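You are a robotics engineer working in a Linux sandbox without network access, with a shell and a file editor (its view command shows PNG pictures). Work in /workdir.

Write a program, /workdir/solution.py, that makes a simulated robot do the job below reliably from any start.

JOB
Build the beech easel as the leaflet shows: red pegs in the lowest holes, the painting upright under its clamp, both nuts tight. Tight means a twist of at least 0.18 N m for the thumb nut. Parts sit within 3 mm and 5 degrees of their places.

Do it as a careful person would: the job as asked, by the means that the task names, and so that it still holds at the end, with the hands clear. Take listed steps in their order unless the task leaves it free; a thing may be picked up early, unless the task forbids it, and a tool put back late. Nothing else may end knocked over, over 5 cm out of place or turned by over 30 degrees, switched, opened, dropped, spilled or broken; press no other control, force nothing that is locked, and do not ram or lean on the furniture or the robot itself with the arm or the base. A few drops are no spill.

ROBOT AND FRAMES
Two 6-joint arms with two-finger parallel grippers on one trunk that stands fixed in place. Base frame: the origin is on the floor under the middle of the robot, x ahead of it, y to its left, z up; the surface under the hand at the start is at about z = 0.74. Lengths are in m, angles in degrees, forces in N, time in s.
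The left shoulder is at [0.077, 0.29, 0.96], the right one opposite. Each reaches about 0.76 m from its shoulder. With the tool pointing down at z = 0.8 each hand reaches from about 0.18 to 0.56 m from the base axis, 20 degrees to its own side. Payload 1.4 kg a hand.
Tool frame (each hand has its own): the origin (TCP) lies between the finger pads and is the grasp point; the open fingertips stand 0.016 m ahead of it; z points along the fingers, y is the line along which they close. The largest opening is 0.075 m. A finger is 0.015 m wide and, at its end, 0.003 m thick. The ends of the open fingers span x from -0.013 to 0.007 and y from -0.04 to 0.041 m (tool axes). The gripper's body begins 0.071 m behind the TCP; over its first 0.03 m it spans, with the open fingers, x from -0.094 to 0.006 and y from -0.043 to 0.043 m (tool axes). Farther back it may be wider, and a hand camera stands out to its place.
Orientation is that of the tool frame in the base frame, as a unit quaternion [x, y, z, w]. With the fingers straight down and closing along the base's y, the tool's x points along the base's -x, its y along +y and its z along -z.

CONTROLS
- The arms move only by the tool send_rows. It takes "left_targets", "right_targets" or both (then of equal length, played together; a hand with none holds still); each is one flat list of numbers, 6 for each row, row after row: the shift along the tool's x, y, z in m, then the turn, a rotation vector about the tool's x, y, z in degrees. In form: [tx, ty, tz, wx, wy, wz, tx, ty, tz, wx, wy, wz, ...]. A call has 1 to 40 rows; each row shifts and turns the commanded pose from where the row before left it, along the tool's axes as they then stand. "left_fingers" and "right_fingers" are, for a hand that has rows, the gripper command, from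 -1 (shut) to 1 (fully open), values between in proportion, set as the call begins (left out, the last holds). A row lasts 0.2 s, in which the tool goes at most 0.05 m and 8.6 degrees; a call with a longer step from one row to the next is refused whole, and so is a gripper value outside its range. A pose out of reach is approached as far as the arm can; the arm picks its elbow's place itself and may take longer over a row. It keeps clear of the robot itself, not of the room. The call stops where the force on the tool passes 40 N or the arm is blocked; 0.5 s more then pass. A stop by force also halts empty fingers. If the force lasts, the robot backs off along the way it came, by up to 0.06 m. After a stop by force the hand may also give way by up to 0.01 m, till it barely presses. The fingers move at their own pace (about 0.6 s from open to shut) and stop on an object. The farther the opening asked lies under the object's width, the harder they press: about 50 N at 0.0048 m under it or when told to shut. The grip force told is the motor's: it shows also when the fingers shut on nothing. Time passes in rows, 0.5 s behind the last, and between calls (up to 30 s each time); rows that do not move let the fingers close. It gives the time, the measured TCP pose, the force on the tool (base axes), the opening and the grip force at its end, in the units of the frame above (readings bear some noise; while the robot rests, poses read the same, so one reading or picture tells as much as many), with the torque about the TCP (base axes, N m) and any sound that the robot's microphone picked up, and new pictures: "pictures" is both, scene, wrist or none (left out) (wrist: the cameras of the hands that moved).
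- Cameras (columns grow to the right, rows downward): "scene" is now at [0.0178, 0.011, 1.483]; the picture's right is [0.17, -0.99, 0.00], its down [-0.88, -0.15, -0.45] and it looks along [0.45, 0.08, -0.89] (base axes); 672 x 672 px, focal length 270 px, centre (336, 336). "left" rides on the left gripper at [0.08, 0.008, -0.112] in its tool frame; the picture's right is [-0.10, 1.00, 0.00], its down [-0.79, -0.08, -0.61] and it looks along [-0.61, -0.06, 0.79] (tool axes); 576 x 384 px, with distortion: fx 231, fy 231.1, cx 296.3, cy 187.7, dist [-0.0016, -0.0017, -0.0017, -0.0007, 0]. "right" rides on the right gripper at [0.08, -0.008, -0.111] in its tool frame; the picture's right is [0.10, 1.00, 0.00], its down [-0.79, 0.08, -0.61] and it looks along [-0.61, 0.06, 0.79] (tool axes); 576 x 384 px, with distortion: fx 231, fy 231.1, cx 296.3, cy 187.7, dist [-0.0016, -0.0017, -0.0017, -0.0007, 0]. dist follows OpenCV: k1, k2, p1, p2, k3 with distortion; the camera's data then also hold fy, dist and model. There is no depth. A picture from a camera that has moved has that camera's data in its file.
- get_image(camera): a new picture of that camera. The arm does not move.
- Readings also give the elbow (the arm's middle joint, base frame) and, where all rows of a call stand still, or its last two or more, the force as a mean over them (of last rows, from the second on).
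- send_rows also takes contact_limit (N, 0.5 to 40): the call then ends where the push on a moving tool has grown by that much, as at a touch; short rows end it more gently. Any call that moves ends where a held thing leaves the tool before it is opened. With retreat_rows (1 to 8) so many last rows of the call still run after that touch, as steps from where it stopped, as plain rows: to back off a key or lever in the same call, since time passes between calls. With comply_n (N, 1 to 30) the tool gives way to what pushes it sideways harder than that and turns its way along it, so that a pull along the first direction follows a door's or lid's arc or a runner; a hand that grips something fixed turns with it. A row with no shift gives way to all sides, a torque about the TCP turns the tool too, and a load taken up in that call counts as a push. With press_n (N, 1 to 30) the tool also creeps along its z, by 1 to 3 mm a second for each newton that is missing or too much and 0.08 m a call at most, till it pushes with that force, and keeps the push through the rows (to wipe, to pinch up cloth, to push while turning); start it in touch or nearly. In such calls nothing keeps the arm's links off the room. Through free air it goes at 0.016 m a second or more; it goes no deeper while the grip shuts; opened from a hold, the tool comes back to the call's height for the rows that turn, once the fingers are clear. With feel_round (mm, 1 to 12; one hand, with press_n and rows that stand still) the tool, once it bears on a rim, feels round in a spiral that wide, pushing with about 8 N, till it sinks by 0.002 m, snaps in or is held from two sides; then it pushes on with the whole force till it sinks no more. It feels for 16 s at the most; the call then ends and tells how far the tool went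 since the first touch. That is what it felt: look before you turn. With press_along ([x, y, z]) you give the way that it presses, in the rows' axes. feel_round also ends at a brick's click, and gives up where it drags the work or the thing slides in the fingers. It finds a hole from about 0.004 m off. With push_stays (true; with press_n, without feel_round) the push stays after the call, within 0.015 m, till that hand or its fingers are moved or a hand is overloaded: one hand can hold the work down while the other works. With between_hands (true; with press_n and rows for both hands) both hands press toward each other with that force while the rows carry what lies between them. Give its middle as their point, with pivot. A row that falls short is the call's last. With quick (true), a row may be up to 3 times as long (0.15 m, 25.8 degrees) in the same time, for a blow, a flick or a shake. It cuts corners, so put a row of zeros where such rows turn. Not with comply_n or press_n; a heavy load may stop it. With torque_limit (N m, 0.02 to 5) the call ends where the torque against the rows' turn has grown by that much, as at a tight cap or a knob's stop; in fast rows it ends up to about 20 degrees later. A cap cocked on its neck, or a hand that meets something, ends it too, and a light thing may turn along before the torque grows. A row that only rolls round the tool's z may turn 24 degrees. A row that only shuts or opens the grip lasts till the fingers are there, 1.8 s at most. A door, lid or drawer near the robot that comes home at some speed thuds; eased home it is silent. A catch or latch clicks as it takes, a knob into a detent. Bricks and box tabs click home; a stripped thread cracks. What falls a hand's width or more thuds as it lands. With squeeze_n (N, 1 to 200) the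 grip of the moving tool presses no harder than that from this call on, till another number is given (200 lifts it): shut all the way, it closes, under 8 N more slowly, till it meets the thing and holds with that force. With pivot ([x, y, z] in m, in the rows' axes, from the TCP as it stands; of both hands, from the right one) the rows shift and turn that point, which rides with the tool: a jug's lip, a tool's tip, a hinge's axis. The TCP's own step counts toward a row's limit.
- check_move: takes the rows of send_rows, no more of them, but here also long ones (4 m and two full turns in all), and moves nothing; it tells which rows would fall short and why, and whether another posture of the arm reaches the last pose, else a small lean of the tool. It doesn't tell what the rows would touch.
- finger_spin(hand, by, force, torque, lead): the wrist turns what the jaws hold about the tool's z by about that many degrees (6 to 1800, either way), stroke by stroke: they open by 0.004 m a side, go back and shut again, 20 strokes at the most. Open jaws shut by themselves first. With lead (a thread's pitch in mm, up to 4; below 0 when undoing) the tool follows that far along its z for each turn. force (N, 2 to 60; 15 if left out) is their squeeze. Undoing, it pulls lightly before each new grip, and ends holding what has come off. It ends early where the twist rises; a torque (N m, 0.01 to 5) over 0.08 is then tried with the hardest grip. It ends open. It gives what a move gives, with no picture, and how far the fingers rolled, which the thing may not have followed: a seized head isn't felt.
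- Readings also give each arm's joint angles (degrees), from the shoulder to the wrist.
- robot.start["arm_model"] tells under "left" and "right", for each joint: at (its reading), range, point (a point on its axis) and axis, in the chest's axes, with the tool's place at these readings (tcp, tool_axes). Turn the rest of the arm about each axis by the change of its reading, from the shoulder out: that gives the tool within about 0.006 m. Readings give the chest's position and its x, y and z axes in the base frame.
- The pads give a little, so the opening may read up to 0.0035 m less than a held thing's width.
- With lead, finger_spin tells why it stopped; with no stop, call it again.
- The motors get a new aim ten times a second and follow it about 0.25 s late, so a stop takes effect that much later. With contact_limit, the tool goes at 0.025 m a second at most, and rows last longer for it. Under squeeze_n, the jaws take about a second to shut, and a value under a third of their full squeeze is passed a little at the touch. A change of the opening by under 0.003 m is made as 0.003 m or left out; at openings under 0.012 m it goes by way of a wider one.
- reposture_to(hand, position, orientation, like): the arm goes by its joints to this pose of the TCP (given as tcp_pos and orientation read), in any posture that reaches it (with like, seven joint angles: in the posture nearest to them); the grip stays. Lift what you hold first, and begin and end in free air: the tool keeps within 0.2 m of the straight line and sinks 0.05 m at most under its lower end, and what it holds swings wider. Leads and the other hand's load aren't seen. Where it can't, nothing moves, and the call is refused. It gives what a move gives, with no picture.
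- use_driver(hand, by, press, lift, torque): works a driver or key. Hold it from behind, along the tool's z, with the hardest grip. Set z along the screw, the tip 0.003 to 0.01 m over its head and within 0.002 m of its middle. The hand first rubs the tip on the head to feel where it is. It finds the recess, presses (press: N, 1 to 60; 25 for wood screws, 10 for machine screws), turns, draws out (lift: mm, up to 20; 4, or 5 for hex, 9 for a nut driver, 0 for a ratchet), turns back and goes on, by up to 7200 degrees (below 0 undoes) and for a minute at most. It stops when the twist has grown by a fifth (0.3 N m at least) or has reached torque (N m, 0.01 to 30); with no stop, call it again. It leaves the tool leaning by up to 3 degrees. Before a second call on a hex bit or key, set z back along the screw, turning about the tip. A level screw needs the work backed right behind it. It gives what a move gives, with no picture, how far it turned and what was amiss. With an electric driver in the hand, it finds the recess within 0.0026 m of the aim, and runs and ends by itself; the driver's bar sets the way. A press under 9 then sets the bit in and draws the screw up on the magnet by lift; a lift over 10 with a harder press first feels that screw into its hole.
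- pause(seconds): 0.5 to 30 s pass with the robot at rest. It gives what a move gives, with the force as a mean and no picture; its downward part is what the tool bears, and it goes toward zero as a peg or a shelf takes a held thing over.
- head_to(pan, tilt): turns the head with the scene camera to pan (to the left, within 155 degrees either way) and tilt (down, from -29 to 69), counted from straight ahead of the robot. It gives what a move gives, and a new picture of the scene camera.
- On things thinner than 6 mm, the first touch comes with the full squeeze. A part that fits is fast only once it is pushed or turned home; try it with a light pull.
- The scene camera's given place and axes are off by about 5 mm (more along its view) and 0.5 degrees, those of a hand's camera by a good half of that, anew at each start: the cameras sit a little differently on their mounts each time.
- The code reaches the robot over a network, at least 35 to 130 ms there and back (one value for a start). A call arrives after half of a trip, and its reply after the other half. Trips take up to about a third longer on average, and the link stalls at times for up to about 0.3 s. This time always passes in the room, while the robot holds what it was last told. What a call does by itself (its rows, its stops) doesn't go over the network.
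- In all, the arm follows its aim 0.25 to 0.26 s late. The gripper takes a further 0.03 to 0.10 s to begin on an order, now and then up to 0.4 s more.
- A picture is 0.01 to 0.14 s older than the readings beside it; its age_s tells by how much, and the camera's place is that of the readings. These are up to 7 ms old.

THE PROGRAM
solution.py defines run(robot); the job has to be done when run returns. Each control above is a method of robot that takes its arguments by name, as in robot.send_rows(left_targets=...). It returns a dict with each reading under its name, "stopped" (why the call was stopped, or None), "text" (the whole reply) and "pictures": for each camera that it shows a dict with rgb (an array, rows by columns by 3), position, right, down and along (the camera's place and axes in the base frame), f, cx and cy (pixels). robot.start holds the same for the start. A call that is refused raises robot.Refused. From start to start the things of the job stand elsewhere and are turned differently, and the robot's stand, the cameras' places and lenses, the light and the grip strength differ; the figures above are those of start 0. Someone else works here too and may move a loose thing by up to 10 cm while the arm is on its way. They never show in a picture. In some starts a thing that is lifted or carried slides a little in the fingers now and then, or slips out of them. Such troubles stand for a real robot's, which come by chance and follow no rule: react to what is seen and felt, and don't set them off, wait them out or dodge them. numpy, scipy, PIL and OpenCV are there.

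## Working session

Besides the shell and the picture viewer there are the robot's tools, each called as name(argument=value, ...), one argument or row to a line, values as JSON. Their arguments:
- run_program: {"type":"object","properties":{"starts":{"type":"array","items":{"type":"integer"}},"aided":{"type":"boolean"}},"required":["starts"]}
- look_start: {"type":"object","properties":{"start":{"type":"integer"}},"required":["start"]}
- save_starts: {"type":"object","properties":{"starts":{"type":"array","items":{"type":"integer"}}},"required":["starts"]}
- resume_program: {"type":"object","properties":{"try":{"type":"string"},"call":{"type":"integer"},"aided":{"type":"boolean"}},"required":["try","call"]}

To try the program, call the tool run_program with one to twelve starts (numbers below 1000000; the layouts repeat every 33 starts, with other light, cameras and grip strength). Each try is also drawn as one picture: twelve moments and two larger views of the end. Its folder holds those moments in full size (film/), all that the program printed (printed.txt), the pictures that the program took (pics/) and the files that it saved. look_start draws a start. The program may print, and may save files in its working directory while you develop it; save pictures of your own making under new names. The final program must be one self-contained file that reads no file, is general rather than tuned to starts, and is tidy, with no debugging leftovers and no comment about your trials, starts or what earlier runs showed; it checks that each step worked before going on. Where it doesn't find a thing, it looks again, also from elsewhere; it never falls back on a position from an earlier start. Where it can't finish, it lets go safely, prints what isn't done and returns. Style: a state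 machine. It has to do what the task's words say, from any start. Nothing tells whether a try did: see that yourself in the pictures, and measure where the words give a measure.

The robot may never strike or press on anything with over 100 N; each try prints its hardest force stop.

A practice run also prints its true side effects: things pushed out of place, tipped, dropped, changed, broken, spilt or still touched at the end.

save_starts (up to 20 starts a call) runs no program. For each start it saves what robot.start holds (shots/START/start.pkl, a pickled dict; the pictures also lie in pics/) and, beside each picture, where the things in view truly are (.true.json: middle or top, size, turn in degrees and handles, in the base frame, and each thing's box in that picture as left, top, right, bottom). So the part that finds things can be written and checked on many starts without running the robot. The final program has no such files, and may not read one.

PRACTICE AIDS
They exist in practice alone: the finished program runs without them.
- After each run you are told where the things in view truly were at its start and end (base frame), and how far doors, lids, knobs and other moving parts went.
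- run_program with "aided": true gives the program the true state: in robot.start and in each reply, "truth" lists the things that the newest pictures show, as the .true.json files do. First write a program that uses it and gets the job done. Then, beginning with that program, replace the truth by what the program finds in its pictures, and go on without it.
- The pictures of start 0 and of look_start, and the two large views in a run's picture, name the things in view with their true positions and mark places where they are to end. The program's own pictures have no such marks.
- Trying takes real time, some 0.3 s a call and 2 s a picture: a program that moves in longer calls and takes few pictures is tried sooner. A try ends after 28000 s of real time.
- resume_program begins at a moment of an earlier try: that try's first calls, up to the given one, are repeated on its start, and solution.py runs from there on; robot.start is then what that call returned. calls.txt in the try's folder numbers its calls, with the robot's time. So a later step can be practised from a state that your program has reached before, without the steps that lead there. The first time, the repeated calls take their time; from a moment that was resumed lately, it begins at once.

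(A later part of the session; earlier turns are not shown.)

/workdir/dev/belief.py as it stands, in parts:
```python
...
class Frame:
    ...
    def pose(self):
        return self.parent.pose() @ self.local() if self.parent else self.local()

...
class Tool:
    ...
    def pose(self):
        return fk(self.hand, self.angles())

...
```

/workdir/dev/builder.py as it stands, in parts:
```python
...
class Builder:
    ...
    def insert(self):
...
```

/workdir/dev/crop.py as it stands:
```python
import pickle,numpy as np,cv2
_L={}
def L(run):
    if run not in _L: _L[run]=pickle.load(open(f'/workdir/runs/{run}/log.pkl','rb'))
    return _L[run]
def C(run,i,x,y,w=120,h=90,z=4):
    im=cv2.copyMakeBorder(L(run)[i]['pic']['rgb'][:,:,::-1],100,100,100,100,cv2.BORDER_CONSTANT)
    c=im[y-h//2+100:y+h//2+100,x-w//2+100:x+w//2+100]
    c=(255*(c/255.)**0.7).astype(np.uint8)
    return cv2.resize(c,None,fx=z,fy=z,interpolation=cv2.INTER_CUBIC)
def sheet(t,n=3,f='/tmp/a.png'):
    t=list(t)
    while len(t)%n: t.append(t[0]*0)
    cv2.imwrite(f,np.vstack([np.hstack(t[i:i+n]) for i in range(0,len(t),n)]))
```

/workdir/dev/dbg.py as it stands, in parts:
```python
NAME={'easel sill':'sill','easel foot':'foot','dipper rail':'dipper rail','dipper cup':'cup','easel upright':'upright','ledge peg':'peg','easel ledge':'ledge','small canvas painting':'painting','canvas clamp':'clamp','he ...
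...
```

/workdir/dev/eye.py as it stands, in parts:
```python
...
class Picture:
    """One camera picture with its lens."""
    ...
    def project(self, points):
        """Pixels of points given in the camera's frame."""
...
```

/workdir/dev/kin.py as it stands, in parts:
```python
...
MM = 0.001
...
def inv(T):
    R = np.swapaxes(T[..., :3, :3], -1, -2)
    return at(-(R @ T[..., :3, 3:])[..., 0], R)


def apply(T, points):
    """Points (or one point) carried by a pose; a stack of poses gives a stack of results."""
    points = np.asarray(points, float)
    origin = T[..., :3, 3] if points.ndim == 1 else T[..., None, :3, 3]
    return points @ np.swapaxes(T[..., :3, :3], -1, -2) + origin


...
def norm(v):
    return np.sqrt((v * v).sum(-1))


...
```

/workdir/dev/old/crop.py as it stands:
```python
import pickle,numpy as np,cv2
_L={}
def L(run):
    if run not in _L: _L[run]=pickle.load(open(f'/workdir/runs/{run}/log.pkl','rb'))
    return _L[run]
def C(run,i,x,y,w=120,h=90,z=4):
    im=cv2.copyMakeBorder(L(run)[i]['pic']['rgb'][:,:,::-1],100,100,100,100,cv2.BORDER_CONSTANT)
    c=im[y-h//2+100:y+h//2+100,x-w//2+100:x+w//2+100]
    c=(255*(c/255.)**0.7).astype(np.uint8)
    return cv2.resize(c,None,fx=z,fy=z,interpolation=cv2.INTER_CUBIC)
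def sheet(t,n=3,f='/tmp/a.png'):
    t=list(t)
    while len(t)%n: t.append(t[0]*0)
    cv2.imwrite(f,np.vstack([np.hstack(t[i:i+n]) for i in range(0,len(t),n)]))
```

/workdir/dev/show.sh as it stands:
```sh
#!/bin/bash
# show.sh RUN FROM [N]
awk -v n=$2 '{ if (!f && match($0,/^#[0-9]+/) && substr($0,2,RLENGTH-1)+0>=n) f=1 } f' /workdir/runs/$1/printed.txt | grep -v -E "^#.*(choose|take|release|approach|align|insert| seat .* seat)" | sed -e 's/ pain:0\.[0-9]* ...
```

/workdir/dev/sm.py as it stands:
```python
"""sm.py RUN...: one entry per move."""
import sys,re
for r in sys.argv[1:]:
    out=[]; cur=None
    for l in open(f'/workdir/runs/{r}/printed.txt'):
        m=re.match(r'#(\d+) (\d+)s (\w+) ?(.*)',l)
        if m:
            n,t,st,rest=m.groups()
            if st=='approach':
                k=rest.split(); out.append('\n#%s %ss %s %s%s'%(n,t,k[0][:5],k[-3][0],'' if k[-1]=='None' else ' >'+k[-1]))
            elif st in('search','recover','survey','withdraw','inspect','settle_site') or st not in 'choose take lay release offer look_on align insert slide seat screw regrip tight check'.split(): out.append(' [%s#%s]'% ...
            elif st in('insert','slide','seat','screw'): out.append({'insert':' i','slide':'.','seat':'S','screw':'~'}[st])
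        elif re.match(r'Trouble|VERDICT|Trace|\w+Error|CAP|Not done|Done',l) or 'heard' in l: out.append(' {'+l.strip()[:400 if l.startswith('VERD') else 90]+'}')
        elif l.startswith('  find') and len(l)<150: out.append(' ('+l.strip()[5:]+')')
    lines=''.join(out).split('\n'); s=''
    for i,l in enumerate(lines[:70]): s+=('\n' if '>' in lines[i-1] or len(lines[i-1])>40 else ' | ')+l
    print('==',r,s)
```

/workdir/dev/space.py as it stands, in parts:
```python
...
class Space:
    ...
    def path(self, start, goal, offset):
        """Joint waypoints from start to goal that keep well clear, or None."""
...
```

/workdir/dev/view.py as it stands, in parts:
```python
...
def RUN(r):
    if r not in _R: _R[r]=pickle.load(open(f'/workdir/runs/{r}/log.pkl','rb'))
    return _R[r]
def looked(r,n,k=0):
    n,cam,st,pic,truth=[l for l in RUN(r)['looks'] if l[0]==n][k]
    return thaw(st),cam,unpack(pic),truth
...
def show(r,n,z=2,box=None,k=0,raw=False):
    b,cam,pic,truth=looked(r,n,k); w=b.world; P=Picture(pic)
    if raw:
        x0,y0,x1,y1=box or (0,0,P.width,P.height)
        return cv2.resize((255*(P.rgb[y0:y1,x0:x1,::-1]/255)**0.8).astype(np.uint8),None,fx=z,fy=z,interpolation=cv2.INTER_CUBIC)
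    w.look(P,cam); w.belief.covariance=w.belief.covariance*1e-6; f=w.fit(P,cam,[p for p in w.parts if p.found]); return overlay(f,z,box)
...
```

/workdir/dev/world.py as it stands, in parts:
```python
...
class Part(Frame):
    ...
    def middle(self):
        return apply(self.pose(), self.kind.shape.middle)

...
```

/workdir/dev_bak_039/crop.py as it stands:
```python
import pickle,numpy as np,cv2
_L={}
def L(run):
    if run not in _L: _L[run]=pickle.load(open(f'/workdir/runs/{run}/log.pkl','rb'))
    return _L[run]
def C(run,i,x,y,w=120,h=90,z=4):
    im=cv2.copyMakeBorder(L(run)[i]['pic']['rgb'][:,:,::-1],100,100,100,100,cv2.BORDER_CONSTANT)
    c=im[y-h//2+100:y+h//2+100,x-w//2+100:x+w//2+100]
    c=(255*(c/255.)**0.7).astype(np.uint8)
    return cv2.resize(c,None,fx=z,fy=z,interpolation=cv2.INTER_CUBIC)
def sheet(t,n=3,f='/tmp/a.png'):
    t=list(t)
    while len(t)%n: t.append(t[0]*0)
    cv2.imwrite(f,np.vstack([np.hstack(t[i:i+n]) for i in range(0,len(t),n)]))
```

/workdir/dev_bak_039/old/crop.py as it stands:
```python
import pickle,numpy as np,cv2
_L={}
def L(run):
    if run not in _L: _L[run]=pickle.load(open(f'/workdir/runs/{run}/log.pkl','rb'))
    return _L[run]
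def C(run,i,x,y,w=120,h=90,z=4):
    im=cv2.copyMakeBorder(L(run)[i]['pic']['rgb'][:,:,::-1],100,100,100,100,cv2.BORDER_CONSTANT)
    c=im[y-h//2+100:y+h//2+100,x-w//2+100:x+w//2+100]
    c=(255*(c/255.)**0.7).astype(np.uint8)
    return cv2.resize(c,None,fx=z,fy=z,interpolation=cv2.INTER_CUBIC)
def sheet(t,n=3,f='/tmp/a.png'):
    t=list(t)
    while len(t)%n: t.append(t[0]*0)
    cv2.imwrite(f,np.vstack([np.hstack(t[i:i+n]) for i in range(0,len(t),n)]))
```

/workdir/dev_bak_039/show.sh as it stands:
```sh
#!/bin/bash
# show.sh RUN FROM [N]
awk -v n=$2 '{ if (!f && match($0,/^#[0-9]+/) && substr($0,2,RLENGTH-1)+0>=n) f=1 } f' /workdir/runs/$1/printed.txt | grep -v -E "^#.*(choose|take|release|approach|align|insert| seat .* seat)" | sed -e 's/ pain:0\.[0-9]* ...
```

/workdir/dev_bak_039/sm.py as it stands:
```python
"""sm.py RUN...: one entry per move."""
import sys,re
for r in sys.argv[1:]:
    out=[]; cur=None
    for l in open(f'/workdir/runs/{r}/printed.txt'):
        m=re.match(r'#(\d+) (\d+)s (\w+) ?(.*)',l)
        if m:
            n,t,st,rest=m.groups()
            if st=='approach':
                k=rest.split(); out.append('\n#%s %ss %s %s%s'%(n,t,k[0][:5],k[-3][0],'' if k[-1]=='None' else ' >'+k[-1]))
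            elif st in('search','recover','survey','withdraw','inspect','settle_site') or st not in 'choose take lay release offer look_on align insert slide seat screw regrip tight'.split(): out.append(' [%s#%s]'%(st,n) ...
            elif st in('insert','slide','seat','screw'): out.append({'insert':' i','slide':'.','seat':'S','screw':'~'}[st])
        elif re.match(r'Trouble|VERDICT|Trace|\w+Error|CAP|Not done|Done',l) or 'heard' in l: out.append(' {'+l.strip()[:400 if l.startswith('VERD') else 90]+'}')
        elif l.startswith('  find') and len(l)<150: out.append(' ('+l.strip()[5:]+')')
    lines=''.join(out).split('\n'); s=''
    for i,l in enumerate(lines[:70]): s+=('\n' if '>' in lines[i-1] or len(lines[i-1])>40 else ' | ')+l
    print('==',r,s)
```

```bash
cd /workdir; dev/show.sh 039_start5 520 150
```

```text
  look#523 ledg:0.69 err [-0.7 -1.   0.5] sill [1. 1. 0.]
#523 1325s check ledge right seat 0
  eye2#524 ledg:0.95 err [-0.5 -0.4  0.4] sill [1. 1. 0.]
  look#526 err [ 1.5  2.4 -0.3] sill [1. 1. 0.]
  look#527 err [ 1.5  2.4 -0.3] sill [1. 1. 0.]
  settle 0.6 [ 0.2 -0.5  0.2  0.1 -0.1  0. ]
  look#530 err [5.5 0.7 2. ] sill [0. 1. 0.]
#530 1350s lay painting left seat None
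  look#531 err [0.1 4.  2.2] sill [0. 1. 0.]
  look#535 err [ 0.8  1.7 -0.3] sill [0. 1. 0.]
  look#538 err [ 0.1  1.4 -0.3] sill [0. 1. 0.]
  look#539 err [-0.1  1.4 -0.3] sill [0. 1. 0.]
  settle 2.1 2.1 2.1 0.6 [-0.4  0.1  0.2  0.3 -0.  -0.1]
  look#545 err [10.5  4.   6.3] sill [0. 1. 0.]
#545 1395s offer painting right seat 0
  look#546 err [12.3  2.6  1.7] sill [1. 1. 0.]
#546 1402s look_on painting right seat 0
  eye2#548 err [12.4  3.4  0.2] sill [0. 1. 0.]
  look#550 head:0.32 err [12.3  3.3  0.4] sill [0. 1. 0.]
  eye2#551 err [-1.9  1.5  0.8] sill [0. 1. 0.]
   #553 r0 -0 -0 9.5 / 0 0 0  at 0.1 0.2 8.8 / 0 0.3 0.4  F 1 -0 -0
  look#554 err [-1.9  2.1 -1.5] sill [0. 1. 0.]
  eye2#555 err [-3.4  1.2  0.2] sill [0. 1. 0.]
   #559 r0 -0 -0 9.5 / 0 0 0  at 0.5 0.2 8.9 / -0.2 -1 1.4  F 1 -0 -1
   #560 r0 -0 -0 0 / 0 0 0  at 0.7 -1.6 1 / 0.5 -0.4 -0.1  F -0 -1 -0
  look#561 err [-3.1  1.9  0.4] sill [1. 1. 0.]
  eye2#562 err [-2.5  1.8  1.4] sill [0. 1. 0.]
   #562 r0 SEEN h=3.3  at -1.2 -0.4 2.5 / -0.4 0.8 -2.2  F -1 0 0
#562 1440s withdraw painting right seat 0
#563 1444s offer painting right seat 0
  look#565 err [ -4.9   0.6 -11. ] sill [0. 1. 0.]
  eye2#566 err [-0.1  0.1  0.4] sill [0. 1. 0.]
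   #570 r0 -0 -0 9.5 / 0 0 0  at -1.4 -0.9 10.6 / 0.5 2.6 -1.1  F -0 1 -1
  look#571 err [ 1.9  1.5 -0. ] sill [0. 1. 0.]
  eye2#572 err [-1.   1.2  1.1] sill [0. 1. 1.]
   #573 r0 -0 -0 9.5 / 0 0 0  at -0.3 -0.1 10.4 / 0.5 2.2 0.7  F -0 -1 -0
   #574 r0 -0 -0 0 / 0 0 0  at 0.3 0.5 1.8 / 0.4 1.9 0.2  F -1 -1 3
  look#575 err [-2.5 -0.5  2.9] sill [1. 1. 1.]
  eye2#576 err [-2.7  1.7  1.6] sill [0. 1. 1.]
   #576 r0 SEEN h=5.3  at -2.2 2.3 3.7 / 0.4 1.7 0.4  F -1 -0 2
#576 1465s withdraw painting right seat 0
#577 1470s offer painting right seat 0
  look#579 err [-1.1  2.6  0.5] sill [1. 1. 1.]
  eye2#580 err [-0.3  0.8  0.5] sill [0. 1. 1.]
   #584 r0 -0 -0 9.5 / 0 0 0  at 1.2 0.9 10.9 / 0.9 0.1 -2.1  F -0 -0 -2
  look#585 err [ 8.9  0.  -2.6] sill [1. 1. 1.]
  eye2#586 err [-0.3  0.5  0.3] sill [0. 1. 1.]
   #587 r0 -0 -0 9.5 / 0 0 0  at 0.4 0.3 10 / 0.4 0.1 -1.9  F 0 0 -1
   #588 r0 -0 -0 0 / 0 0 0  at 0.6 -2 0.6 / 0.6 0.7 0.1  F -1 0 1
  look#589 err [ 9.7  1.5 -3.6] sill [1. 1. 1.]
  eye2#590 err [-0.  -0.4  0.6] sill [0. 1. 1.]
   #590 r0 SEEN h=3.9  at -0.5 -2.9 2.7 / -1 1.2 -1  F -0 -0 -0
#590 1489s withdraw painting right seat 0
#591 1495s offer painting right seat 0
  look#593 err [ 1.5  0.2 -3.9] sill [1. 1. 1.]
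  eye2#594 err [-0.1  0.8  0.1] sill [1. 1. 1.]
   #597 r0 -0 -0 9.5 / 0 0 0  at 0.1 0.3 8.9 / 0.9 0.1 2  F -0 -1 -1
  look#598 err [-5.3  0.2 -9.9] sill [1. 1. 1.]
  eye2#599 upri:0.27 err [ -4.9   1.  -10.2] sill [1. 1. 1.]
   #603 r0 -0 -0 9.5 / 0 0 0  at 0.4 0 8.2 / -0.1 -0.3 2.5  F 0 -1 -1
   #604 r0 -0 -0 0 / 0 0 0  at 1.4 -1.3 0.4 / 0.8 0.2 0.1  F 1 -1 0
  look#605 err [ -5.    1.6 -10.4] sill [1. 1. 1.]
  eye2#606 err [ -5.1   1.7 -10.3] sill [1. 1. 1.]
   #606 r0 SEEN h=0.8  at 1.1 -0.6 0.6 / 0.6 0.3 0.1  F 1 -1 0
#606 1518s slide painting right seat 0
  look#607 err [ -1.1   2.1 -12.9] sill [1. 1. 1.]
  eye2#608 err [ -5.5   4.6 -13.8] sill [1. 1. 1.]
   #608 r0 SEEN h=-2.7  at -5 8.5 -6.8 / 2.8 4.2 0.6  F -0 2 -1
  look#611 head:0.36 err [-2.7 -0.6  1. ] sill [1. 1. 1.]
#611 1529s check painting right seat 0
  eye2#612 err [-1.3  0.6  0.9] sill [1. 1. 1.]
  look#615 clam:0.87 head:0.28 cup:0.19 err [-0.5 -3.2 -0.7] sill [0. 1. 1.]
  look#616 clam:0.88 cup:0.19 err [-0.6 -3.2 -0.7] sill [0. 1. 1.]
  settle 1.4 0.7 [ 0.3  0.  -0.6 -0.1  0.   0.1]
  look#620 clam:0.90 cup:0.24 err [ 0.8 -2.7 -2. ] sill [0. 1. 1.]
#620 1561s offer clamp right seat 0
  #621 stopped in row 6 (right hand): the held thing left the tool; the commanded pose is now the measured one
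Trouble: the right arm stopped: stopped in row 6 (right hand): the held thing left the tool; the commanded pose is now the measured one.
#621 1564s recover clamp right seat 0
#623 1566s search 
  look#625  
  find scene clam:0.97@[ 0.48 -0.38] up[0 0 1]
  look#626 clam:0.86 cup:0.29 err [-0.4 -2.4 -0.4] sill [0. 1. 0.]
  look#627 clam:0.90 cup:0.21 err [-0.7 -2.4 -0.4] sill [0. 1. 0.]
  settle 1.4 0.8 [-0.1  0.4 -0.7  0.2  0.1 -0.2]
  look#631 clam:0.90 head:0.40 cup:0.26 err [ 0.3 -1.8 -1.8] sill [0. 1. 0.]
#631 1592s offer clamp right seat 0
  look#632 upri:0.16 clam:0.83 err [-0.  -0.1  0.6] sill [0. 1. 0.]
#632 1599s look_on clamp right seat 0
  eye2#633 clam:0.67 err [0.1 0.1 0.7] sill [0. 1. 1.]
  look#635 clam:0.83 err [ 0.3 -0.1  0.2] sill [0. 1. 1.]
  eye2#636 clam:0.66 err [0.2 0.1 1.1] sill [1. 2. 1.]
   #637 r0 -0 -0 78.7 / 0 0 0  at 0.5 0.3 78.8 / -0 0.7 0.2  F -1 1 -1
   #638 r0 -0 -0 62.2 / 0 0 0  at 0.2 -0.1 62.2 / 0.2 1 0.1  F 1 1 -1
  look#639 clam:0.83 err [-0.2 -0.4  0.9] sill [0. 2. 1.]
  eye2#640 clam:0.62 err [-0.2 -0.6  0.7] sill [1. 1. 1.]
   #640 r0 SEEN h=63.0  at 0.3 -0.2 62 / 0.2 1 -0  F -0 0 -1
  look#642 clam:0.85 err [-0.  -0.2  0. ] sill [1. 1. 1.]
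  eye2#643 clam:0.64 err [-0.1 -0.3  0.3] sill [1. 1. 1.]
   #643 r0 -0 -0 56.9 / 0 0 0  at 0.5 0.1 56.5 / 0.4 -0 0.2  F -0 -0 -1
   #644 r0 -0 -0 45.4 / 0 0 0  at -0.6 -0.6 43.9 / 0.3 0.2 -0.2  F -0 1 -1
  look#645 clam:0.83 err [-0.3 -0.7  0.5] sill [1. 2. 1.]
  eye2#646 clam:0.66 err [-0.3 -0.8  0.5] sill [1. 1. 1.]
   #646 r0 SEEN h=43.9  at -0.8 0 43.6 / 0.3 0.3 -0.1  F -1 1 -2
#646 1627s slide clamp right seat 0
   #646 r0 -0 -0 43.9 / 0 0 0  at -0.8 -0.3 43.6 / 0.3 0.3 -0.1  F -1 1 -2
  look#647 clam:0.82 err [-0.1 -0.5  0.2] sill [1. 2. 1.]
  eye2#648 clam:0.62 err [-0.1 -0.8  0.4] sill [0. 1. 1.]
   #648 r0 SEEN h=31.7  at -0.6 -0.4 31.6 / 0 0.2 -0.1  F -0 0 -1
#648 1631s slide clamp right seat 0
   #648 r0 -0 -0 31.7 / 0 0 0  at -0.6 -0.4 31.6 / 0 0.2 -0.1  F -0 0 -1
  look#649 clam:0.78 err [-0.4 -0.7  0.4] sill [1. 2. 1.]
  eye2#650 clam:0.65 err [-0.3 -0.9  0.4] sill [0. 1. 1.]
   #650 r0 SEEN h=19.8  at 0.2 -0.3 19.5 / -0.1 -0.3 -0.1  F 0 1 -1
#650 1635s slide clamp right seat 0
  look#651 clam:0.78 err [ 0.3  0.4 -0.6] sill [1. 0. 1.]
  eye2#652 clam:0.64 err [-0.4 -0.5  0. ] sill [0. 2. 1.]
   #652 r0 SEEN h=1.5  at 0.9 -0.3 1.3 / -1.3 -0.1 -0.2  F -0 -1 1
  look#655 clam:0.88 err [ 1.9 -5.  -1.4] sill [1. 2. 1.]
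#655 1645s check clamp right seat 0
  eye2#656 clam:0.66 err [ 0.8 -3.6 -1.1] sill [-0.  1.  1.]
  settle 5.5 1.1 0.3 [-0.1  0.3  0.1  0.   0.  -0. ]
  settle 0.4 [-0.3  0.2 -0.1  0.  -0.  -0.1]
  look#661 clam:0.80 err [-0.3 -3.4  0.6] sill [0. 1. 1.]
  eye2#662 clam:0.66 err [-1.2 -3.7 -1.7] sill [0. 1. 1.]
#662 1655s slide clamp right seat 0
  look#663 clam:0.80 err [ 0.2 -1.4  0.2] sill [2. 1. 1.]
  eye2#664 clam:0.64 err [-0.4 -0.9 -0.5] sill [0. 2. 1.]
   #664 r0 SEEN h=2.1  at 0.2 -0.2 1.6 / -1.1 -0.5 0.6  F -0 1 0
  look#665 clam:0.78 err [ 0.4 -0.5 -0.3] sill [2. 1. 1.]
  eye2#666 clam:0.64 err [ 0.1 -0.9  0.1] sill [1. 2. 1.]
   #666 r0 SEEN h=-0.3  at 0.8 -0.1 -0.5 / -0.2 -0.2 0.3  F 1 0 2
  look#669 clam:0.88 err [ 0.3 -4.9 -0.4] sill [1. 2. 1.]
#669 1672s check clamp right seat 0
  eye2#670 clam:0.59 err [-0.  -3.1 -0.5] sill [-0.  1.  1.]
  settle 5.9 0.9 [-0.1  0.9 -0.3  0.1  0.  -0.1]
  settle 1.0 [-0.9  0.3 -0.3  0.1 -0.   0. ]
  look#674 upri:0.40 clam:0.81 err [-0.2 -4.   1.3] sill [0. 2. 1.]
  eye2#675 clam:0.66 err [-1.9 -3.4 -2.3] sill [-0.  1.  1.]
#675 1680s slide clamp right seat 0
  look#676 upri:0.31 clam:0.77 err [-0.3 -2.4  0.8] sill [2. 2. 1.]
  eye2#677 clam:0.64 err [ 0.3 -0.9  0.2] sill [0. 1. 1.]
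   #677 r0 SEEN h=-0.3  at 0.3 0.5 -0.7 / -0 -0.4 0.5  F 1 1 -1
  look#680 clam:0.83 err [-0.3 -0.3  0.8] sill [0. 1. 1.]
#680 1692s check clamp right seat 0
  eye2#681 clam:0.65 err [0.3 0.1 0.5] sill [0. 1. 1.]
  look#684 head:0.99 err [ 3.2  1.8 -0.8] sill [0. 1. 1.]
  look#685 head:0.95 err [ 3.2  1.9 -0.8] sill [0. 1. 1.]
  settle 1.5 [-0.6 -0.8 -1.1  0.1 -0.2  0.1]
  look#688 head:0.93 err [ 4.3  2.5 -1.1] sill [0. 1. 1.]
```

```bash
cd /workdir; python3 dev/sm.py 039_start5; ls runs/039_start5 | head -20; cat /tmp/v.py; cat /tmp/c4.py; cat dev/view.py
```

```text
== 039_start5 
 [survey#0] (scene foot:0.96@[0.39 0.12] up[0 0 1] upri:0.92@[0.48 0.19] up[ 0 -1  0] peg:0.98@[0.27 0.16] up[0 0 1] nut:0.97@[ 0.39 -0.16] up[0 0 1]) [settle_site#5]
#5 13s dippe r | #15 68s nut r | #26 98s sill r >0
#36 127s foot r >0 i i i i.S
#95 265s foot r | #106 294s foot r >1 i i.S
#151 408s dippe r >0 i [withdraw#170] i [withdraw#183] i [withdraw#196] i [withdraw#211] i [withdraw#223] i i i.S
#272 656s uprig l | #284 696s uprig r >0 i.S
#315 783s uprig l | #326 821s uprig r >1 i.S
#360 914s peg l | #371 944s peg r >0 i.S
#401 1034s peg l | #412 1062s peg l >1 i.S
#442 1143s ledge r >0 {Trouble: the ledge is not rightly between the fingers.} [recover#446] [search#449] (scene ledg:0.97@[ 0.56 -0.15] up[0 0 1])
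#451 1170s ledge r | #462 1198s ledge r >0 i [withdraw#480] i i.........S
#525 1335s paint l | #536 1370s paint r >0 i [withdraw#562] i [withdraw#576] i [withdraw#590] i.S
#614 1544s clamp r >0 {Trouble: the right arm stopped: stopped in row 6 (right hand): the held thing left the too} [recover#621] [search#623] (scene clam:0.97@[ 0.48 -0.38] up[0 0 1])
#625 1574s clamp r >0 i i...S [retake#656].S [retake#670].S
#683 1705s head l | #695 1744s head r >0 i.S
#717 1806s nut r >0 i~~~~~~~~~~~~
#853 2144s nut r >1
#861 2164s nut r >1 {Trouble: the fingers do not get round the nut.} [recover#869] [search#871]
#873 2190s nut r >1 i~~~~~~~~~~~~~~ {CAP} {VERDICT foot 1,0,0 | foot 2,0,0 | dipp 2,0,1 | upri 3,-1,2 | upri 2,-2,1 | ledg 2,-1,-2 t2 | pain 4,-3,-3 t2 | clam 2,-3,-1 t2 | head 4,-3,0 | nut 4,-4,-1 | nut 4,-3,0}
calls.txt
film
film.png
log.pkl
pics
printed.txt
solution.py
import sys; sys.path.insert(0,'/workdir/dev')
from view import *
# v.py RUN n[:raw] ... : crops round the joint of the held part
r=sys.argv[1]; ims=[]
for a in sys.argv[2:]:
    a=a.split(':'); n=int(a[0]); b,cam,pic,truth=looked(r,n); m=b.move; P=Picture(pic); k=m.part.kind
    p=b.point(k.mouth/MM) if m.seat is not None else m.part.middle()
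    if 'c' in a and b.route: p=b.point(b.route[0].corner)
    if 'm' in a: p=m.part.middle()
    c=apply(inv(b.world.cameras[cam].pose()),p); px=P.project(c[None])[0].astype(int)
    size=[float(x) for x in a[1:] if x[0].isdigit()]; s=int((size[0] if size else 50)*MM*231/norm(c))
    x0,y0=np.clip(px[0]-s,0,P.width-2*s),np.clip(px[1]-s*3//4,0,P.height-2*(s*3//4))
    x0,y0=max(x0,0),max(y0,0)
    ims.append(cv2.resize(show(r,n,600/(2*s),(x0,y0,min(x0+2*s,P.width),min(y0+2*(s*3//4),P.height)),raw='o' not in a),(600,450)))
sheet(ims,min(len(ims),2))
import sys; sys.path.insert(0,'/workdir/dev')
from view import *
r=sys.argv[1]
for n in map(int,sys.argv[2:]):
    b,cam,pic,truth=looked(r,n); w=b.world; P=Picture(pic); w.look(P,cam); m=b.move; p=m.part
    E=truth_errors(w,truth); t=[t for q,d,t in E if q is p][0]
    T=p.pose(); tool=w.tools[m.hand].pose()
    print(n,cam,'true',t['centre'],t['yaw'],t['tilt'],'bel',(p.middle()*1000).round(1),'axis',np.degrees(np.arcsin(T[2,:3])).round(1),heading(T[:3,1]).round(1),'sd',(np.sqrt(np.diag(w.belief.covariance)[p.slots])*np.repeat([1000,57.3],3)).round(1))
    print('     ',[(q.kind.name[:4],d.round(1).tolist(),t['tilt']) for q,d,t in E if q.seat is not None and q.kind.name in('sill','upright')])
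print(m.grasp.poses.round(3), np.degrees(np.arccos(-tool[2,2])))
import os; os.environ['MODS']=' '.join(m for m in 'head kin shapes parts eye belief space world finder grasps routes planner arms builder dbg harness'.split() if os.path.exists(f'/workdir/dev/{m}.py'))
from lib import *
from crop import sheet
import sys
_R={}
def RUN(r):
    if r not in _R: _R[r]=pickle.load(open(f'/workdir/runs/{r}/log.pkl','rb'))
    return _R[r]
def looked(r,n,k=0):
    n,cam,st,pic,truth=[l for l in RUN(r)['looks'] if l[0]==n][k]
    return thaw(st),cam,unpack(pic),truth
def mark(r,n): return thaw([v for k,v in RUN(r)['marks'].items() if k[0]==n][-1])
def show(r,n,z=2,box=None,k=0,raw=False):
    b,cam,pic,truth=looked(r,n,k); w=b.world; P=Picture(pic)
    if raw:
        x0,y0,x1,y1=box or (0,0,P.width,P.height)
        return cv2.resize((255*(P.rgb[y0:y1,x0:x1,::-1]/255)**0.8).astype(np.uint8),None,fx=z,fy=z,interpolation=cv2.INTER_CUBIC)
    w.look(P,cam); w.belief.covariance=w.belief.covariance*1e-6; f=w.fit(P,cam,[p for p in w.parts if p.found]); return overlay(f,z,box)
if __name__=='__main__':
    r=sys.argv[1]; raw='raw' in sys.argv; ns=[int(a) for a in sys.argv[2:] if a.isdigit()]
    zoom='zoom' in sys.argv
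    sheet([show(r,n,*( (3,(180,60,420,260)) if zoom else (1.4 if len(ns)>1 else 2,None)),raw=raw) for n in ns],min(len(ns),2))
```

```bash
cd /workdir/dev; python3 view.py 039_start5 546 548 598 599
```

```text
(no output)
```

View /tmp/a.png

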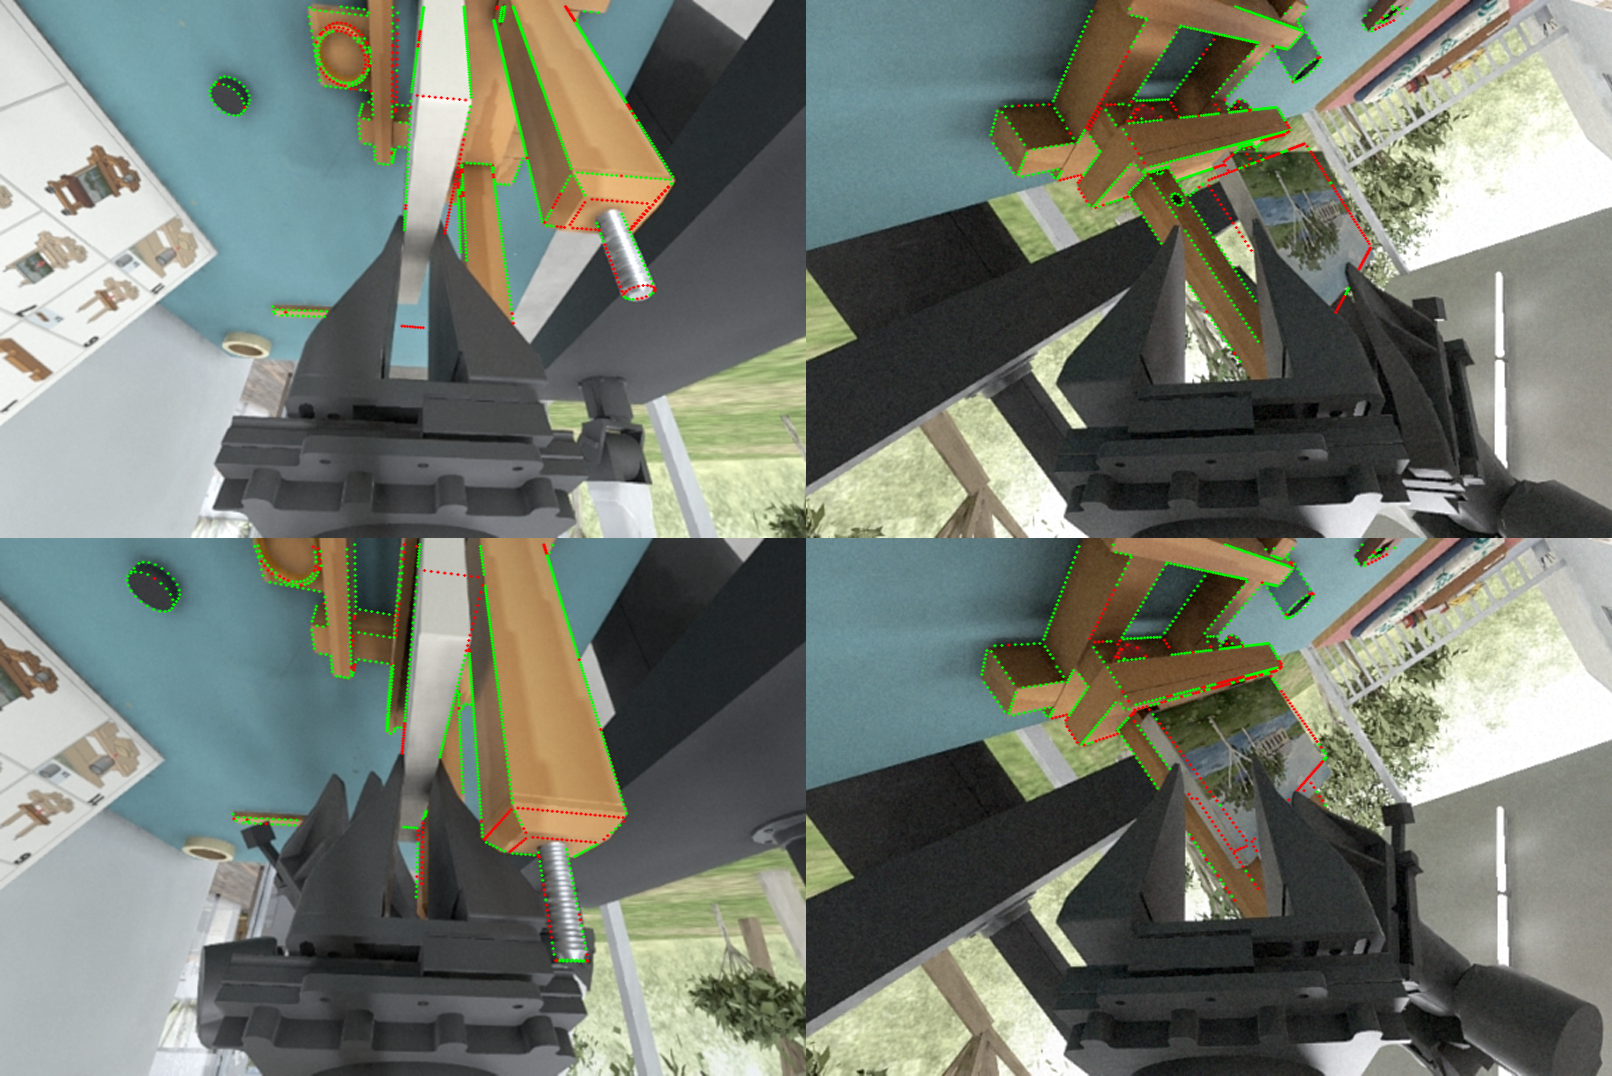

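```bash
cd /workdir/dev; grep -h VERDICT ../runs/0[23]*/printed.txt | grep upri | cut -c1-260 | tail -12; python3 view.py 039_start5 651 655 669 680
```

```text
VERDICT foot -1,0,0 t2 | foot -1,0,0 | dipp 0,-7,17 t8 | upri 2,-1,1 t2 | upri -1,0,-1
VERDICT foot 0,1,0 | foot 0,0,0 | dipp 0,0,0 t2 | upri 0,0,-1
VERDICT foot 1,0,0 | foot 1,0,0 | dipp 3,1,1 | upri 1,1,-1 | upri 0,0,-1 | peg 1,0,0
VERDICT foot 1,0,0 | foot 2,0,0 | dipp 2,0,1 | upri 3,-1,2 | upri 2,-2,1 | ledg 2,-1,-2 t2 | pain 4,-3,-3 t2 | clam 2,-3,-1 t2 | head 4,-3,0 | nut 4,-4,-1 | nut 4,-3,0
```

View /tmp/a.png

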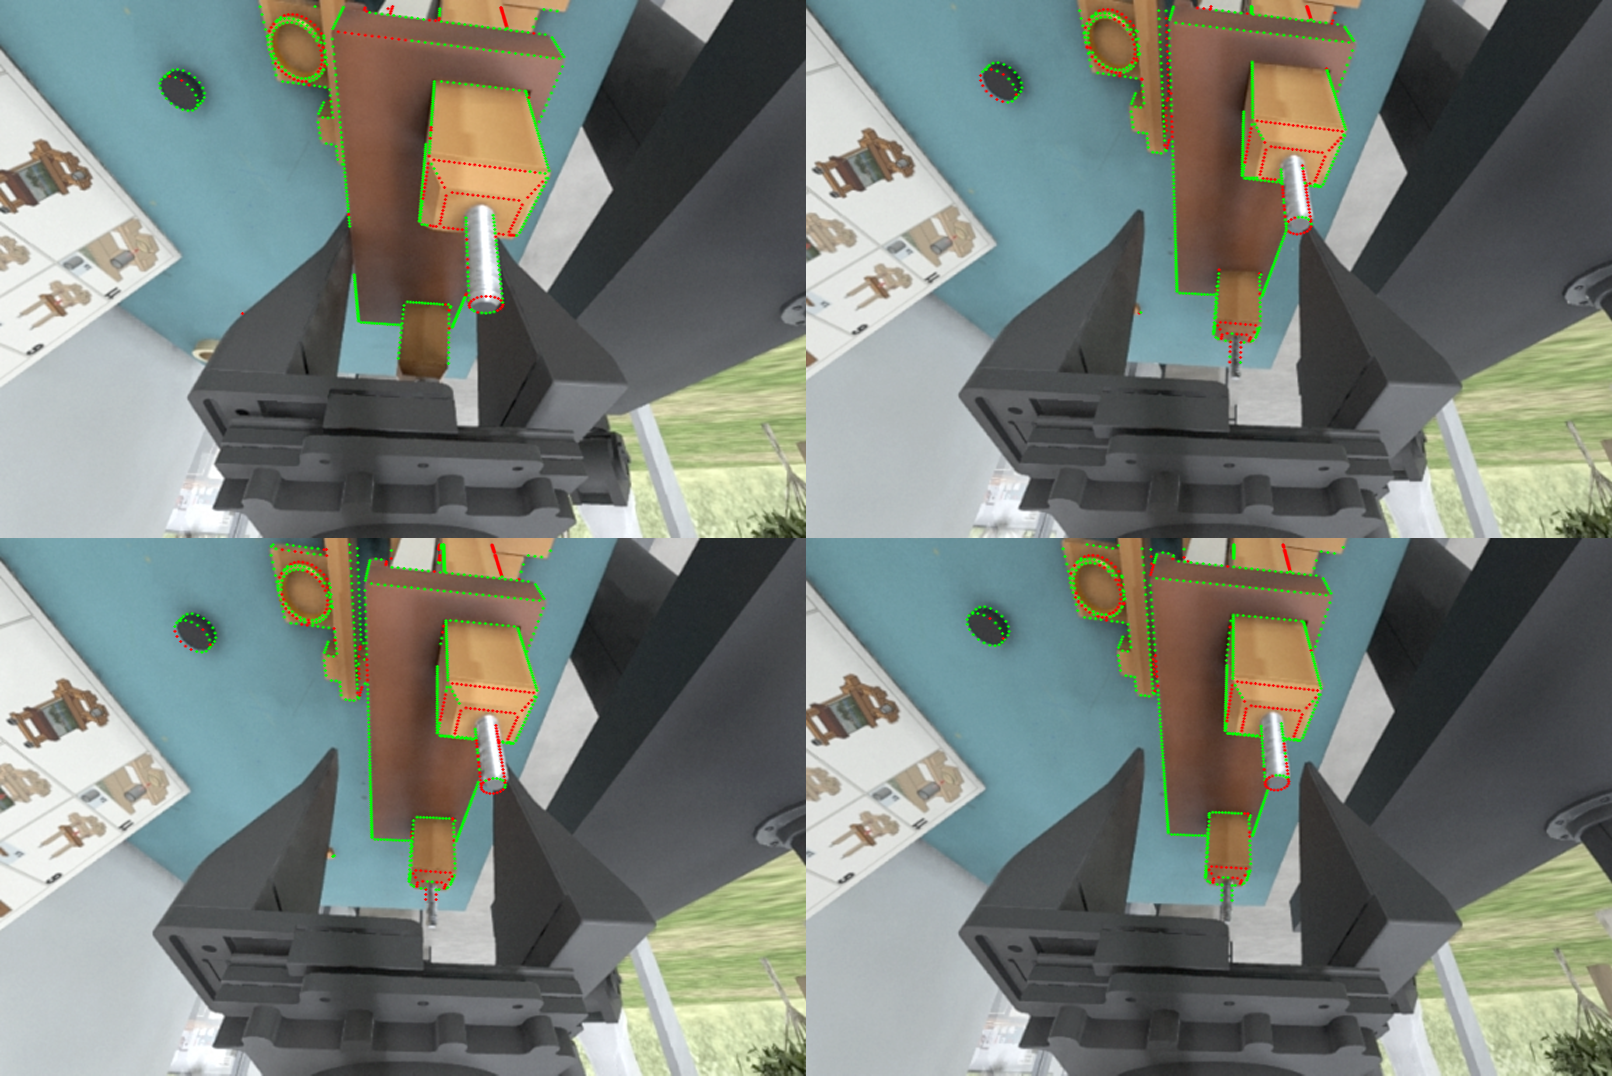

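```bash
cd /workdir/dev; cat > /tmp/z.py <<'E'
import sys; sys.path.insert(0,'/workdir/dev')
from view import *
R=RUN(sys.argv[1]); last=None
for n,name,kw,r in R['log']:
    T=r.get('truth')
    if not T or n<int(sys.argv[2]): continue
    s=[(t['name'][:9],round(t['centre'][2]*1000-740,1),t.get('tilt')) for t in T if NAME.get(t['name']) in sys.argv[3].split(',') and t['centre'][2]>0.77]
    key=[(a,round(b)) for a,b,c in s]
    if key!=last and n%int(sys.argv[4])==0: print(n,s)
    last=key
print([t for t in T if NAME.get(t['name'])=='upright'])
E
python3 /tmp/z.py 039_start5 300 "upright,head rail,nut" 1 | awk 'NR%3==0' | head -70
```

```text
303 [('easel upr', 143.0, 10)]
312 [('easel upr', 128.0, 0)]
322 [('easel upr', 128.0, 0)]
337 [('easel upr', 128.0, 0), ('easel upr', 157.0, 15)]
341 [('easel upr', 128.0, 0), ('easel upr', 146.0, 17)]
350 [('easel upr', 128.0, 0), ('easel upr', 140.0, 3)]
389 [('easel upr', 129.0, 2), ('easel upr', 128.0, 0)]
434 [('easel upr', 128.0, 0), ('easel upr', 128.0, 0)]
472 [('easel upr', 128.0, 0), ('easel upr', 129.0, 2)]
496 [('easel upr', 129.0, 1), ('easel upr', 129.0, 1)]
501 [('easel upr', 129.0, 0), ('easel upr', 129.0, 0)]
511 [('easel upr', 128.0, 0), ('easel upr', 129.0, 0)]
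518 [('easel upr', 129.0, 0), ('easel upr', 129.0, 0)]
560 [('easel upr', 128.0, 0), ('easel upr', 129.0, 0)]
577 [('easel upr', 128.0, 0), ('easel upr', 129.0, 0)]
587 [('easel upr', 128.0, 0), ('easel upr', 128.0, 0)]
595 [('easel upr', 128.0, 0), ('easel upr', 129.0, 0)]
604 [('easel upr', 128.0, 0), ('easel upr', 128.0, 0)]
651 [('easel upr', 129.0, 2), ('easel upr', 129.0, 2)]
660 [('easel upr', 129.0, 0), ('easel upr', 129.0, 0)]
676 [('easel upr', 128.0, 0), ('easel upr', 129.0, 0)]
689 [('easel upr', 129.0, 0), ('easel upr', 128.0, 0), ('head rail', 38.0, 1)]
702 [('easel upr', 129.0, 0), ('easel upr', 128.0, 0), ('head rail', 282.0, 2)]
708 [('easel upr', 129.0, 0), ('easel upr', 128.0, 0), ('head rail', 248.0, 0)]
723 [('easel upr', 128.0, 0), ('easel upr', 128.0, 0), ('head rail', 234.0, 0), ('thumb nut', 46.0, 1)]
726 [('easel upr', 128.0, 0), ('easel upr', 128.0, 0), ('head rail', 234.0, 0), ('thumb nut', 275.0, 3)]
733 [('easel upr', 129.0, 1), ('easel upr', 129.0, 0), ('head rail', 234.0, 0), ('thumb nut', 256.0, 1)]
743 [('easel upr', 129.0, 1), ('easel upr', 128.0, 0), ('head rail', 234.0, 0), ('thumb nut', 255.0, 1)]
750 [('easel upr', 129.0, 1), ('easel upr', 128.0, 0), ('head rail', 234.0, 1), ('thumb nut', 254.0, 1)]
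759 [('easel upr', 128.0, 0), ('easel upr', 129.0, 1), ('head rail', 234.0, 0), ('thumb nut', 253.0, 0)]
770 [('easel upr', 129.0, 0), ('easel upr', 129.0, 1), ('head rail', 234.0, 0), ('thumb nut', 253.0, 0)]
778 [('easel upr', 129.0, 1), ('easel upr', 128.0, 0), ('head rail', 234.0, 1), ('thumb nut', 252.0, 1)]
785 [('easel upr', 129.0, 1), ('easel upr', 129.0, 0), ('head rail', 234.0, 1), ('thumb nut', 251.0, 1)]
798 [('easel upr', 129.0, 0), ('easel upr', 129.0, 1), ('head rail', 234.0, 0), ('thumb nut', 251.0, 0)]
811 [('easel upr', 129.0, 1), ('easel upr', 129.0, 0), ('head rail', 234.0, 1), ('thumb nut', 250.0, 1)]
822 [('easel upr', 128.0, 0), ('easel upr', 129.0, 1), ('head rail', 234.0, 1), ('thumb nut', 250.0, 0)]
839 [('easel upr', 129.0, 1), ('easel upr', 129.0, 0), ('head rail', 234.0, 1), ('thumb nut', 250.0, 1)]
849 [('easel upr', 129.0, 0), ('easel upr', 129.0, 2), ('head rail', 234.0, 0), ('thumb nut', 249.0, 0)]
880 [('easel upr', 129.0, 0), ('easel upr', 129.0, 1), ('head rail', 234.0, 0), ('thumb nut', 274.0, 1), ('thumb nut', 249.0, 0)]
888 [('easel upr', 129.0, 1), ('easel upr', 129.0, 1), ('head rail', 234.0, 1), ('thumb nut', 256.0, 1), ('thumb nut', 250.0, 1)]
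899 [('easel upr', 129.0, 0), ('easel upr', 129.0, 1), ('head rail', 234.0, 0), ('thumb nut', 255.0, 1), ('thumb nut', 249.0, 0)]
905 [('easel upr', 129.0, 0), ('easel upr', 128.0, 0), ('head rail', 234.0, 0), ('thumb nut', 255.0, 0), ('thumb nut', 249.0, 0)]
919 [('easel upr', 129.0, 0), ('easel upr', 128.0, 0), ('head rail', 234.0, 0), ('thumb nut', 253.0, 0), ('thumb nut', 249.0, 0)]
935 [('easel upr', 129.0, 0), ('easel upr', 129.0, 0), ('head rail', 234.0, 0), ('thumb nut', 252.0, 0), ('thumb nut', 249.0, 0)]
943 [('easel upr', 128.0, 0), ('easel upr', 129.0, 0), ('head rail', 234.0, 0), ('thumb nut', 252.0, 0), ('thumb nut', 249.0, 0)]
953 [('easel upr', 129.0, 1), ('easel upr', 129.0, 1), ('head rail', 234.0, 1), ('thumb nut', 251.0, 1), ('thumb nut', 250.0, 1)]
959 [('easel upr', 129.0, 1), ('easel upr', 129.0, 1), ('head rail', 234.0, 1), ('thumb nut', 251.0, 1), ('thumb nut', 250.0, 1)]
968 [('easel upr', 128.0, 0), ('easel upr', 128.0, 0), ('head rail', 234.0, 0), ('thumb nut', 250.0, 0), ('thumb nut', 249.0, 0)]
976 [('easel upr', 128.0, 0), ('easel upr', 128.0, 0), ('head rail', 234.0, 0), ('thumb nut', 250.0, 0), ('thumb nut', 249.0, 0)]
985 [('easel upr', 130.0, 1), ('easel upr', 129.0, 1), ('head rail', 235.0, 1), ('thumb nut', 250.0, 1), ('thumb nut', 251.0, 1)]
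989 [('easel upr', 129.0, 0), ('easel upr', 128.0, 0), ('head rail', 234.0, 0), ('thumb nut', 250.0, 0), ('thumb nut', 249.0, 0)]
995 [('easel upr', 129.0, 0), ('easel upr', 128.0, 0), ('head rail', 234.0, 0), ('thumb nut', 250.0, 0), ('thumb nut', 250.0, 0)]
1001 [('easel upr', 129.0, 0), ('easel upr', 128.0, 1), ('head rail', 234.0, 1), ('thumb nut', 249.0, 1), ('thumb nut', 250.0, 0)]
1004 [('easel upr', 130.0, 1), ('easel upr', 129.0, 1), ('head rail', 234.0, 1), ('thumb nut', 249.0, 1), ('thumb nut', 251.0, 1)]
```

```bash
cd /workdir/dev; sed -n 1,40p shapes.py; grep -l "painting" ../runs/0*/printed.txt | xargs grep -l -E "offer painting" ; cat lib.py | head -30
```

```text
# ---------------------------------------------------------------- shapes
# Surfaces: how red against blue they are (log ratio) and how bright (log), or None where that varies.

SURFACES = {'unknown': (None, None), 'table': (-0.45, -0.2), 'beech': (0.95, 0.1), 'walnut': (0.65, -0.5),
            'red': (1.3, -0.5), 'black': (0.0, -1.2), 'hole': (0.95, -1.1), 'brass': (1.1, None),
            'steel': (0.0, None), 'canvas': (0.1, 0.45), 'meadow': (None, None), 'trees': (None, None),
            'sky': (None, None)}
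SURFACE_ID = {name: i for i, name in enumerate(SURFACES)}
WARMTH, BRIGHTNESS = np.array([[np.nan if v is None else v for v in s] for s in SURFACES.values()]).T


class Shape:
    """A rigid thing, given in mm: convex solids to cast rays at, and the edges that a picture shows."""

    def __init__(self, surface):
        self.surface = surface
        self.solids, self.lines, self.circles, self.rods, self.corners = [], [], [], [], []

    def solid(self, points, surface=None):
        points = np.array(points, float) * MM
        hull = ConvexHull(points)
        planes = np.array(list({tuple(np.round(e, 5) + 0.0): e for e in hull.equations}.values()))
        self.solids.append((planes, SURFACE_ID[surface or self.surface]))
        self.corners.append(points[hull.vertices])
        return points, hull

    def hull(self, points, surface=None):
        points, hull = self.solid(points, surface)
        pairs = {tuple(sorted(set(face) & set(hull.simplices[j])))
                 for i, face in enumerate(hull.simplices) for j in hull.neighbors[i]
                 if hull.equations[i, :3] @ hull.equations[j, :3] < 0.995}
        self.lines += [(points[a], points[b]) for a, b in sorted(pairs)]
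        return self

    def block(self, boxes, cuts=(), surface=None):
        """The union of boxes less the cuts, each as (x0, x1, y0, y1, z0, z1)."""
        every = np.array(list(boxes) + list(cuts), float).reshape(-1, 3, 2)
        grid = [np.unique(every[:, k]) for k in range(3)]
        full = np.zeros([len(g) + 1 for g in grid], bool)
../runs/032_start0/printed.txt
../runs/039_start5/printed.txt
import os
os.environ['OPENBLAS_NUM_THREADS']='1'
import os
for _f in os.environ.get('MODS','head kin shapes eye').split():
    exec(compile(open(f'/workdir/dev/{_f}.py').read(),f'/workdir/dev/{_f}.py','exec'))
np.set_printoptions(precision=3,suppress=True,linewidth=170)
```

```bash
cd /workdir/dev; cat > /tmp/pv.py <<'E'
import sys; sys.path.insert(0,'/workdir/dev')
from view import *
import glob
ims=[]
for r,ns in (('039_start5',(526,531,538,546,551,566,572,612)),):
    for n in ns:
        b,cam,pic,truth=looked(r,n); P=Picture(pic); p=[q for q in b.world.parts if q.kind.name=='painting'][0]
        c=apply(inv(b.world.cameras[cam].pose()),p.middle()); px=P.project(c[None])[0].astype(int); s=min(int(110*MM*231/norm(c)),190)
        x0,y0=np.clip(px[0]-s,0,P.width-2*s),np.clip(px[1]-s,0,P.height-2*s)
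        ims.append(cv2.resize(show(r,n,1,(x0,y0,x0+2*s,y0+2*s),raw=True),(400,400),interpolation=cv2.INTER_CUBIC))
sheet(ims,4)
E
python3 /tmp/pv.py; ls ../runs/032_start0/; python3 - <<'E'
import pickle
L=pickle.load(open('/workdir/runs/032_start0/log.pkl','rb'))['looks']
print([(l[0],l[1]) for l in L][:80])
E
grep -n -E "painting" ../runs/032_start0/printed.txt | head -20
```

```text
calls.txt
film
film.png
log.pkl
pics
printed.txt
solution.py
[(291, 'left'), (292, 'left'), (295, 'left'), (296, 'left'), (298, 'right'), (300, 'left'), (301, 'right'), (307, 'left'), (308, 'right'), (309, 'left'), (310, 'right'), (312, 'left'), (314, 'right'), (315, 'right'), (318, 'right'), (320, 'right'), (323, 'right'), (324, 'right'), (325, 'right'), (329, 'right'), (330, 'right'), (332, 'left'), (334, 'right'), (335, 'left'), (343, 'right'), (344, 'left'), (345, 'right'), (346, 'left'), (348, 'right'), (351, 'right'), (352, 'right'), (356, 'right'), (357, 'right'), (360, 'right'), (362, 'right'), (363, 'right'), (367, 'right'), (368, 'right'), (369, 'left'), (371, 'right'), (372, 'left'), (375, 'right'), (376, 'left'), (378, 'right'), (379, 'left'), (384, 'right'), (385, 'left'), (388, 'right'), (389, 'left'), (392, 'right'), (393, 'left'), (396, 'right'), (397, 'left'), (400, 'right'), (401, 'left'), (403, 'right'), (404, 'left'), (407, 'right'), (408, 'left'), (410, 'right'), (411, 'left'), (412, 'right'), (413, 'left'), (415, 'right'), (418, 'left'), (419, 'left'), (423, 'left'), (424, 'left'), (427, 'left'), (428, 'left'), (429, 'left'), (433, 'left'), (435, 'left'), (436, 'right'), (438, 'left'), (439, 'right'), (443, 'left'), (444, 'right'), (445, 'left'), (446, 'right')]
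173:#417 1094s approach painting left seat None
176:#419 1103s take painting left seat None
179:#423 1111s lay painting left seat None
181:#425 1117s release painting left seat None
184:#427 1120s approach painting left seat 0
187:#429 1127s take painting left seat 0
190:#433 1134s offer painting left seat 0
192:#435 1146s look_on painting left seat 0
194:#436 1156s align painting left seat 0
198:#439 1162s insert painting left seat 0
205:#444 1170s slide painting left seat 0
206:#444 1170s seat painting left seat 0
211:#446 1174s release painting left seat 0
```

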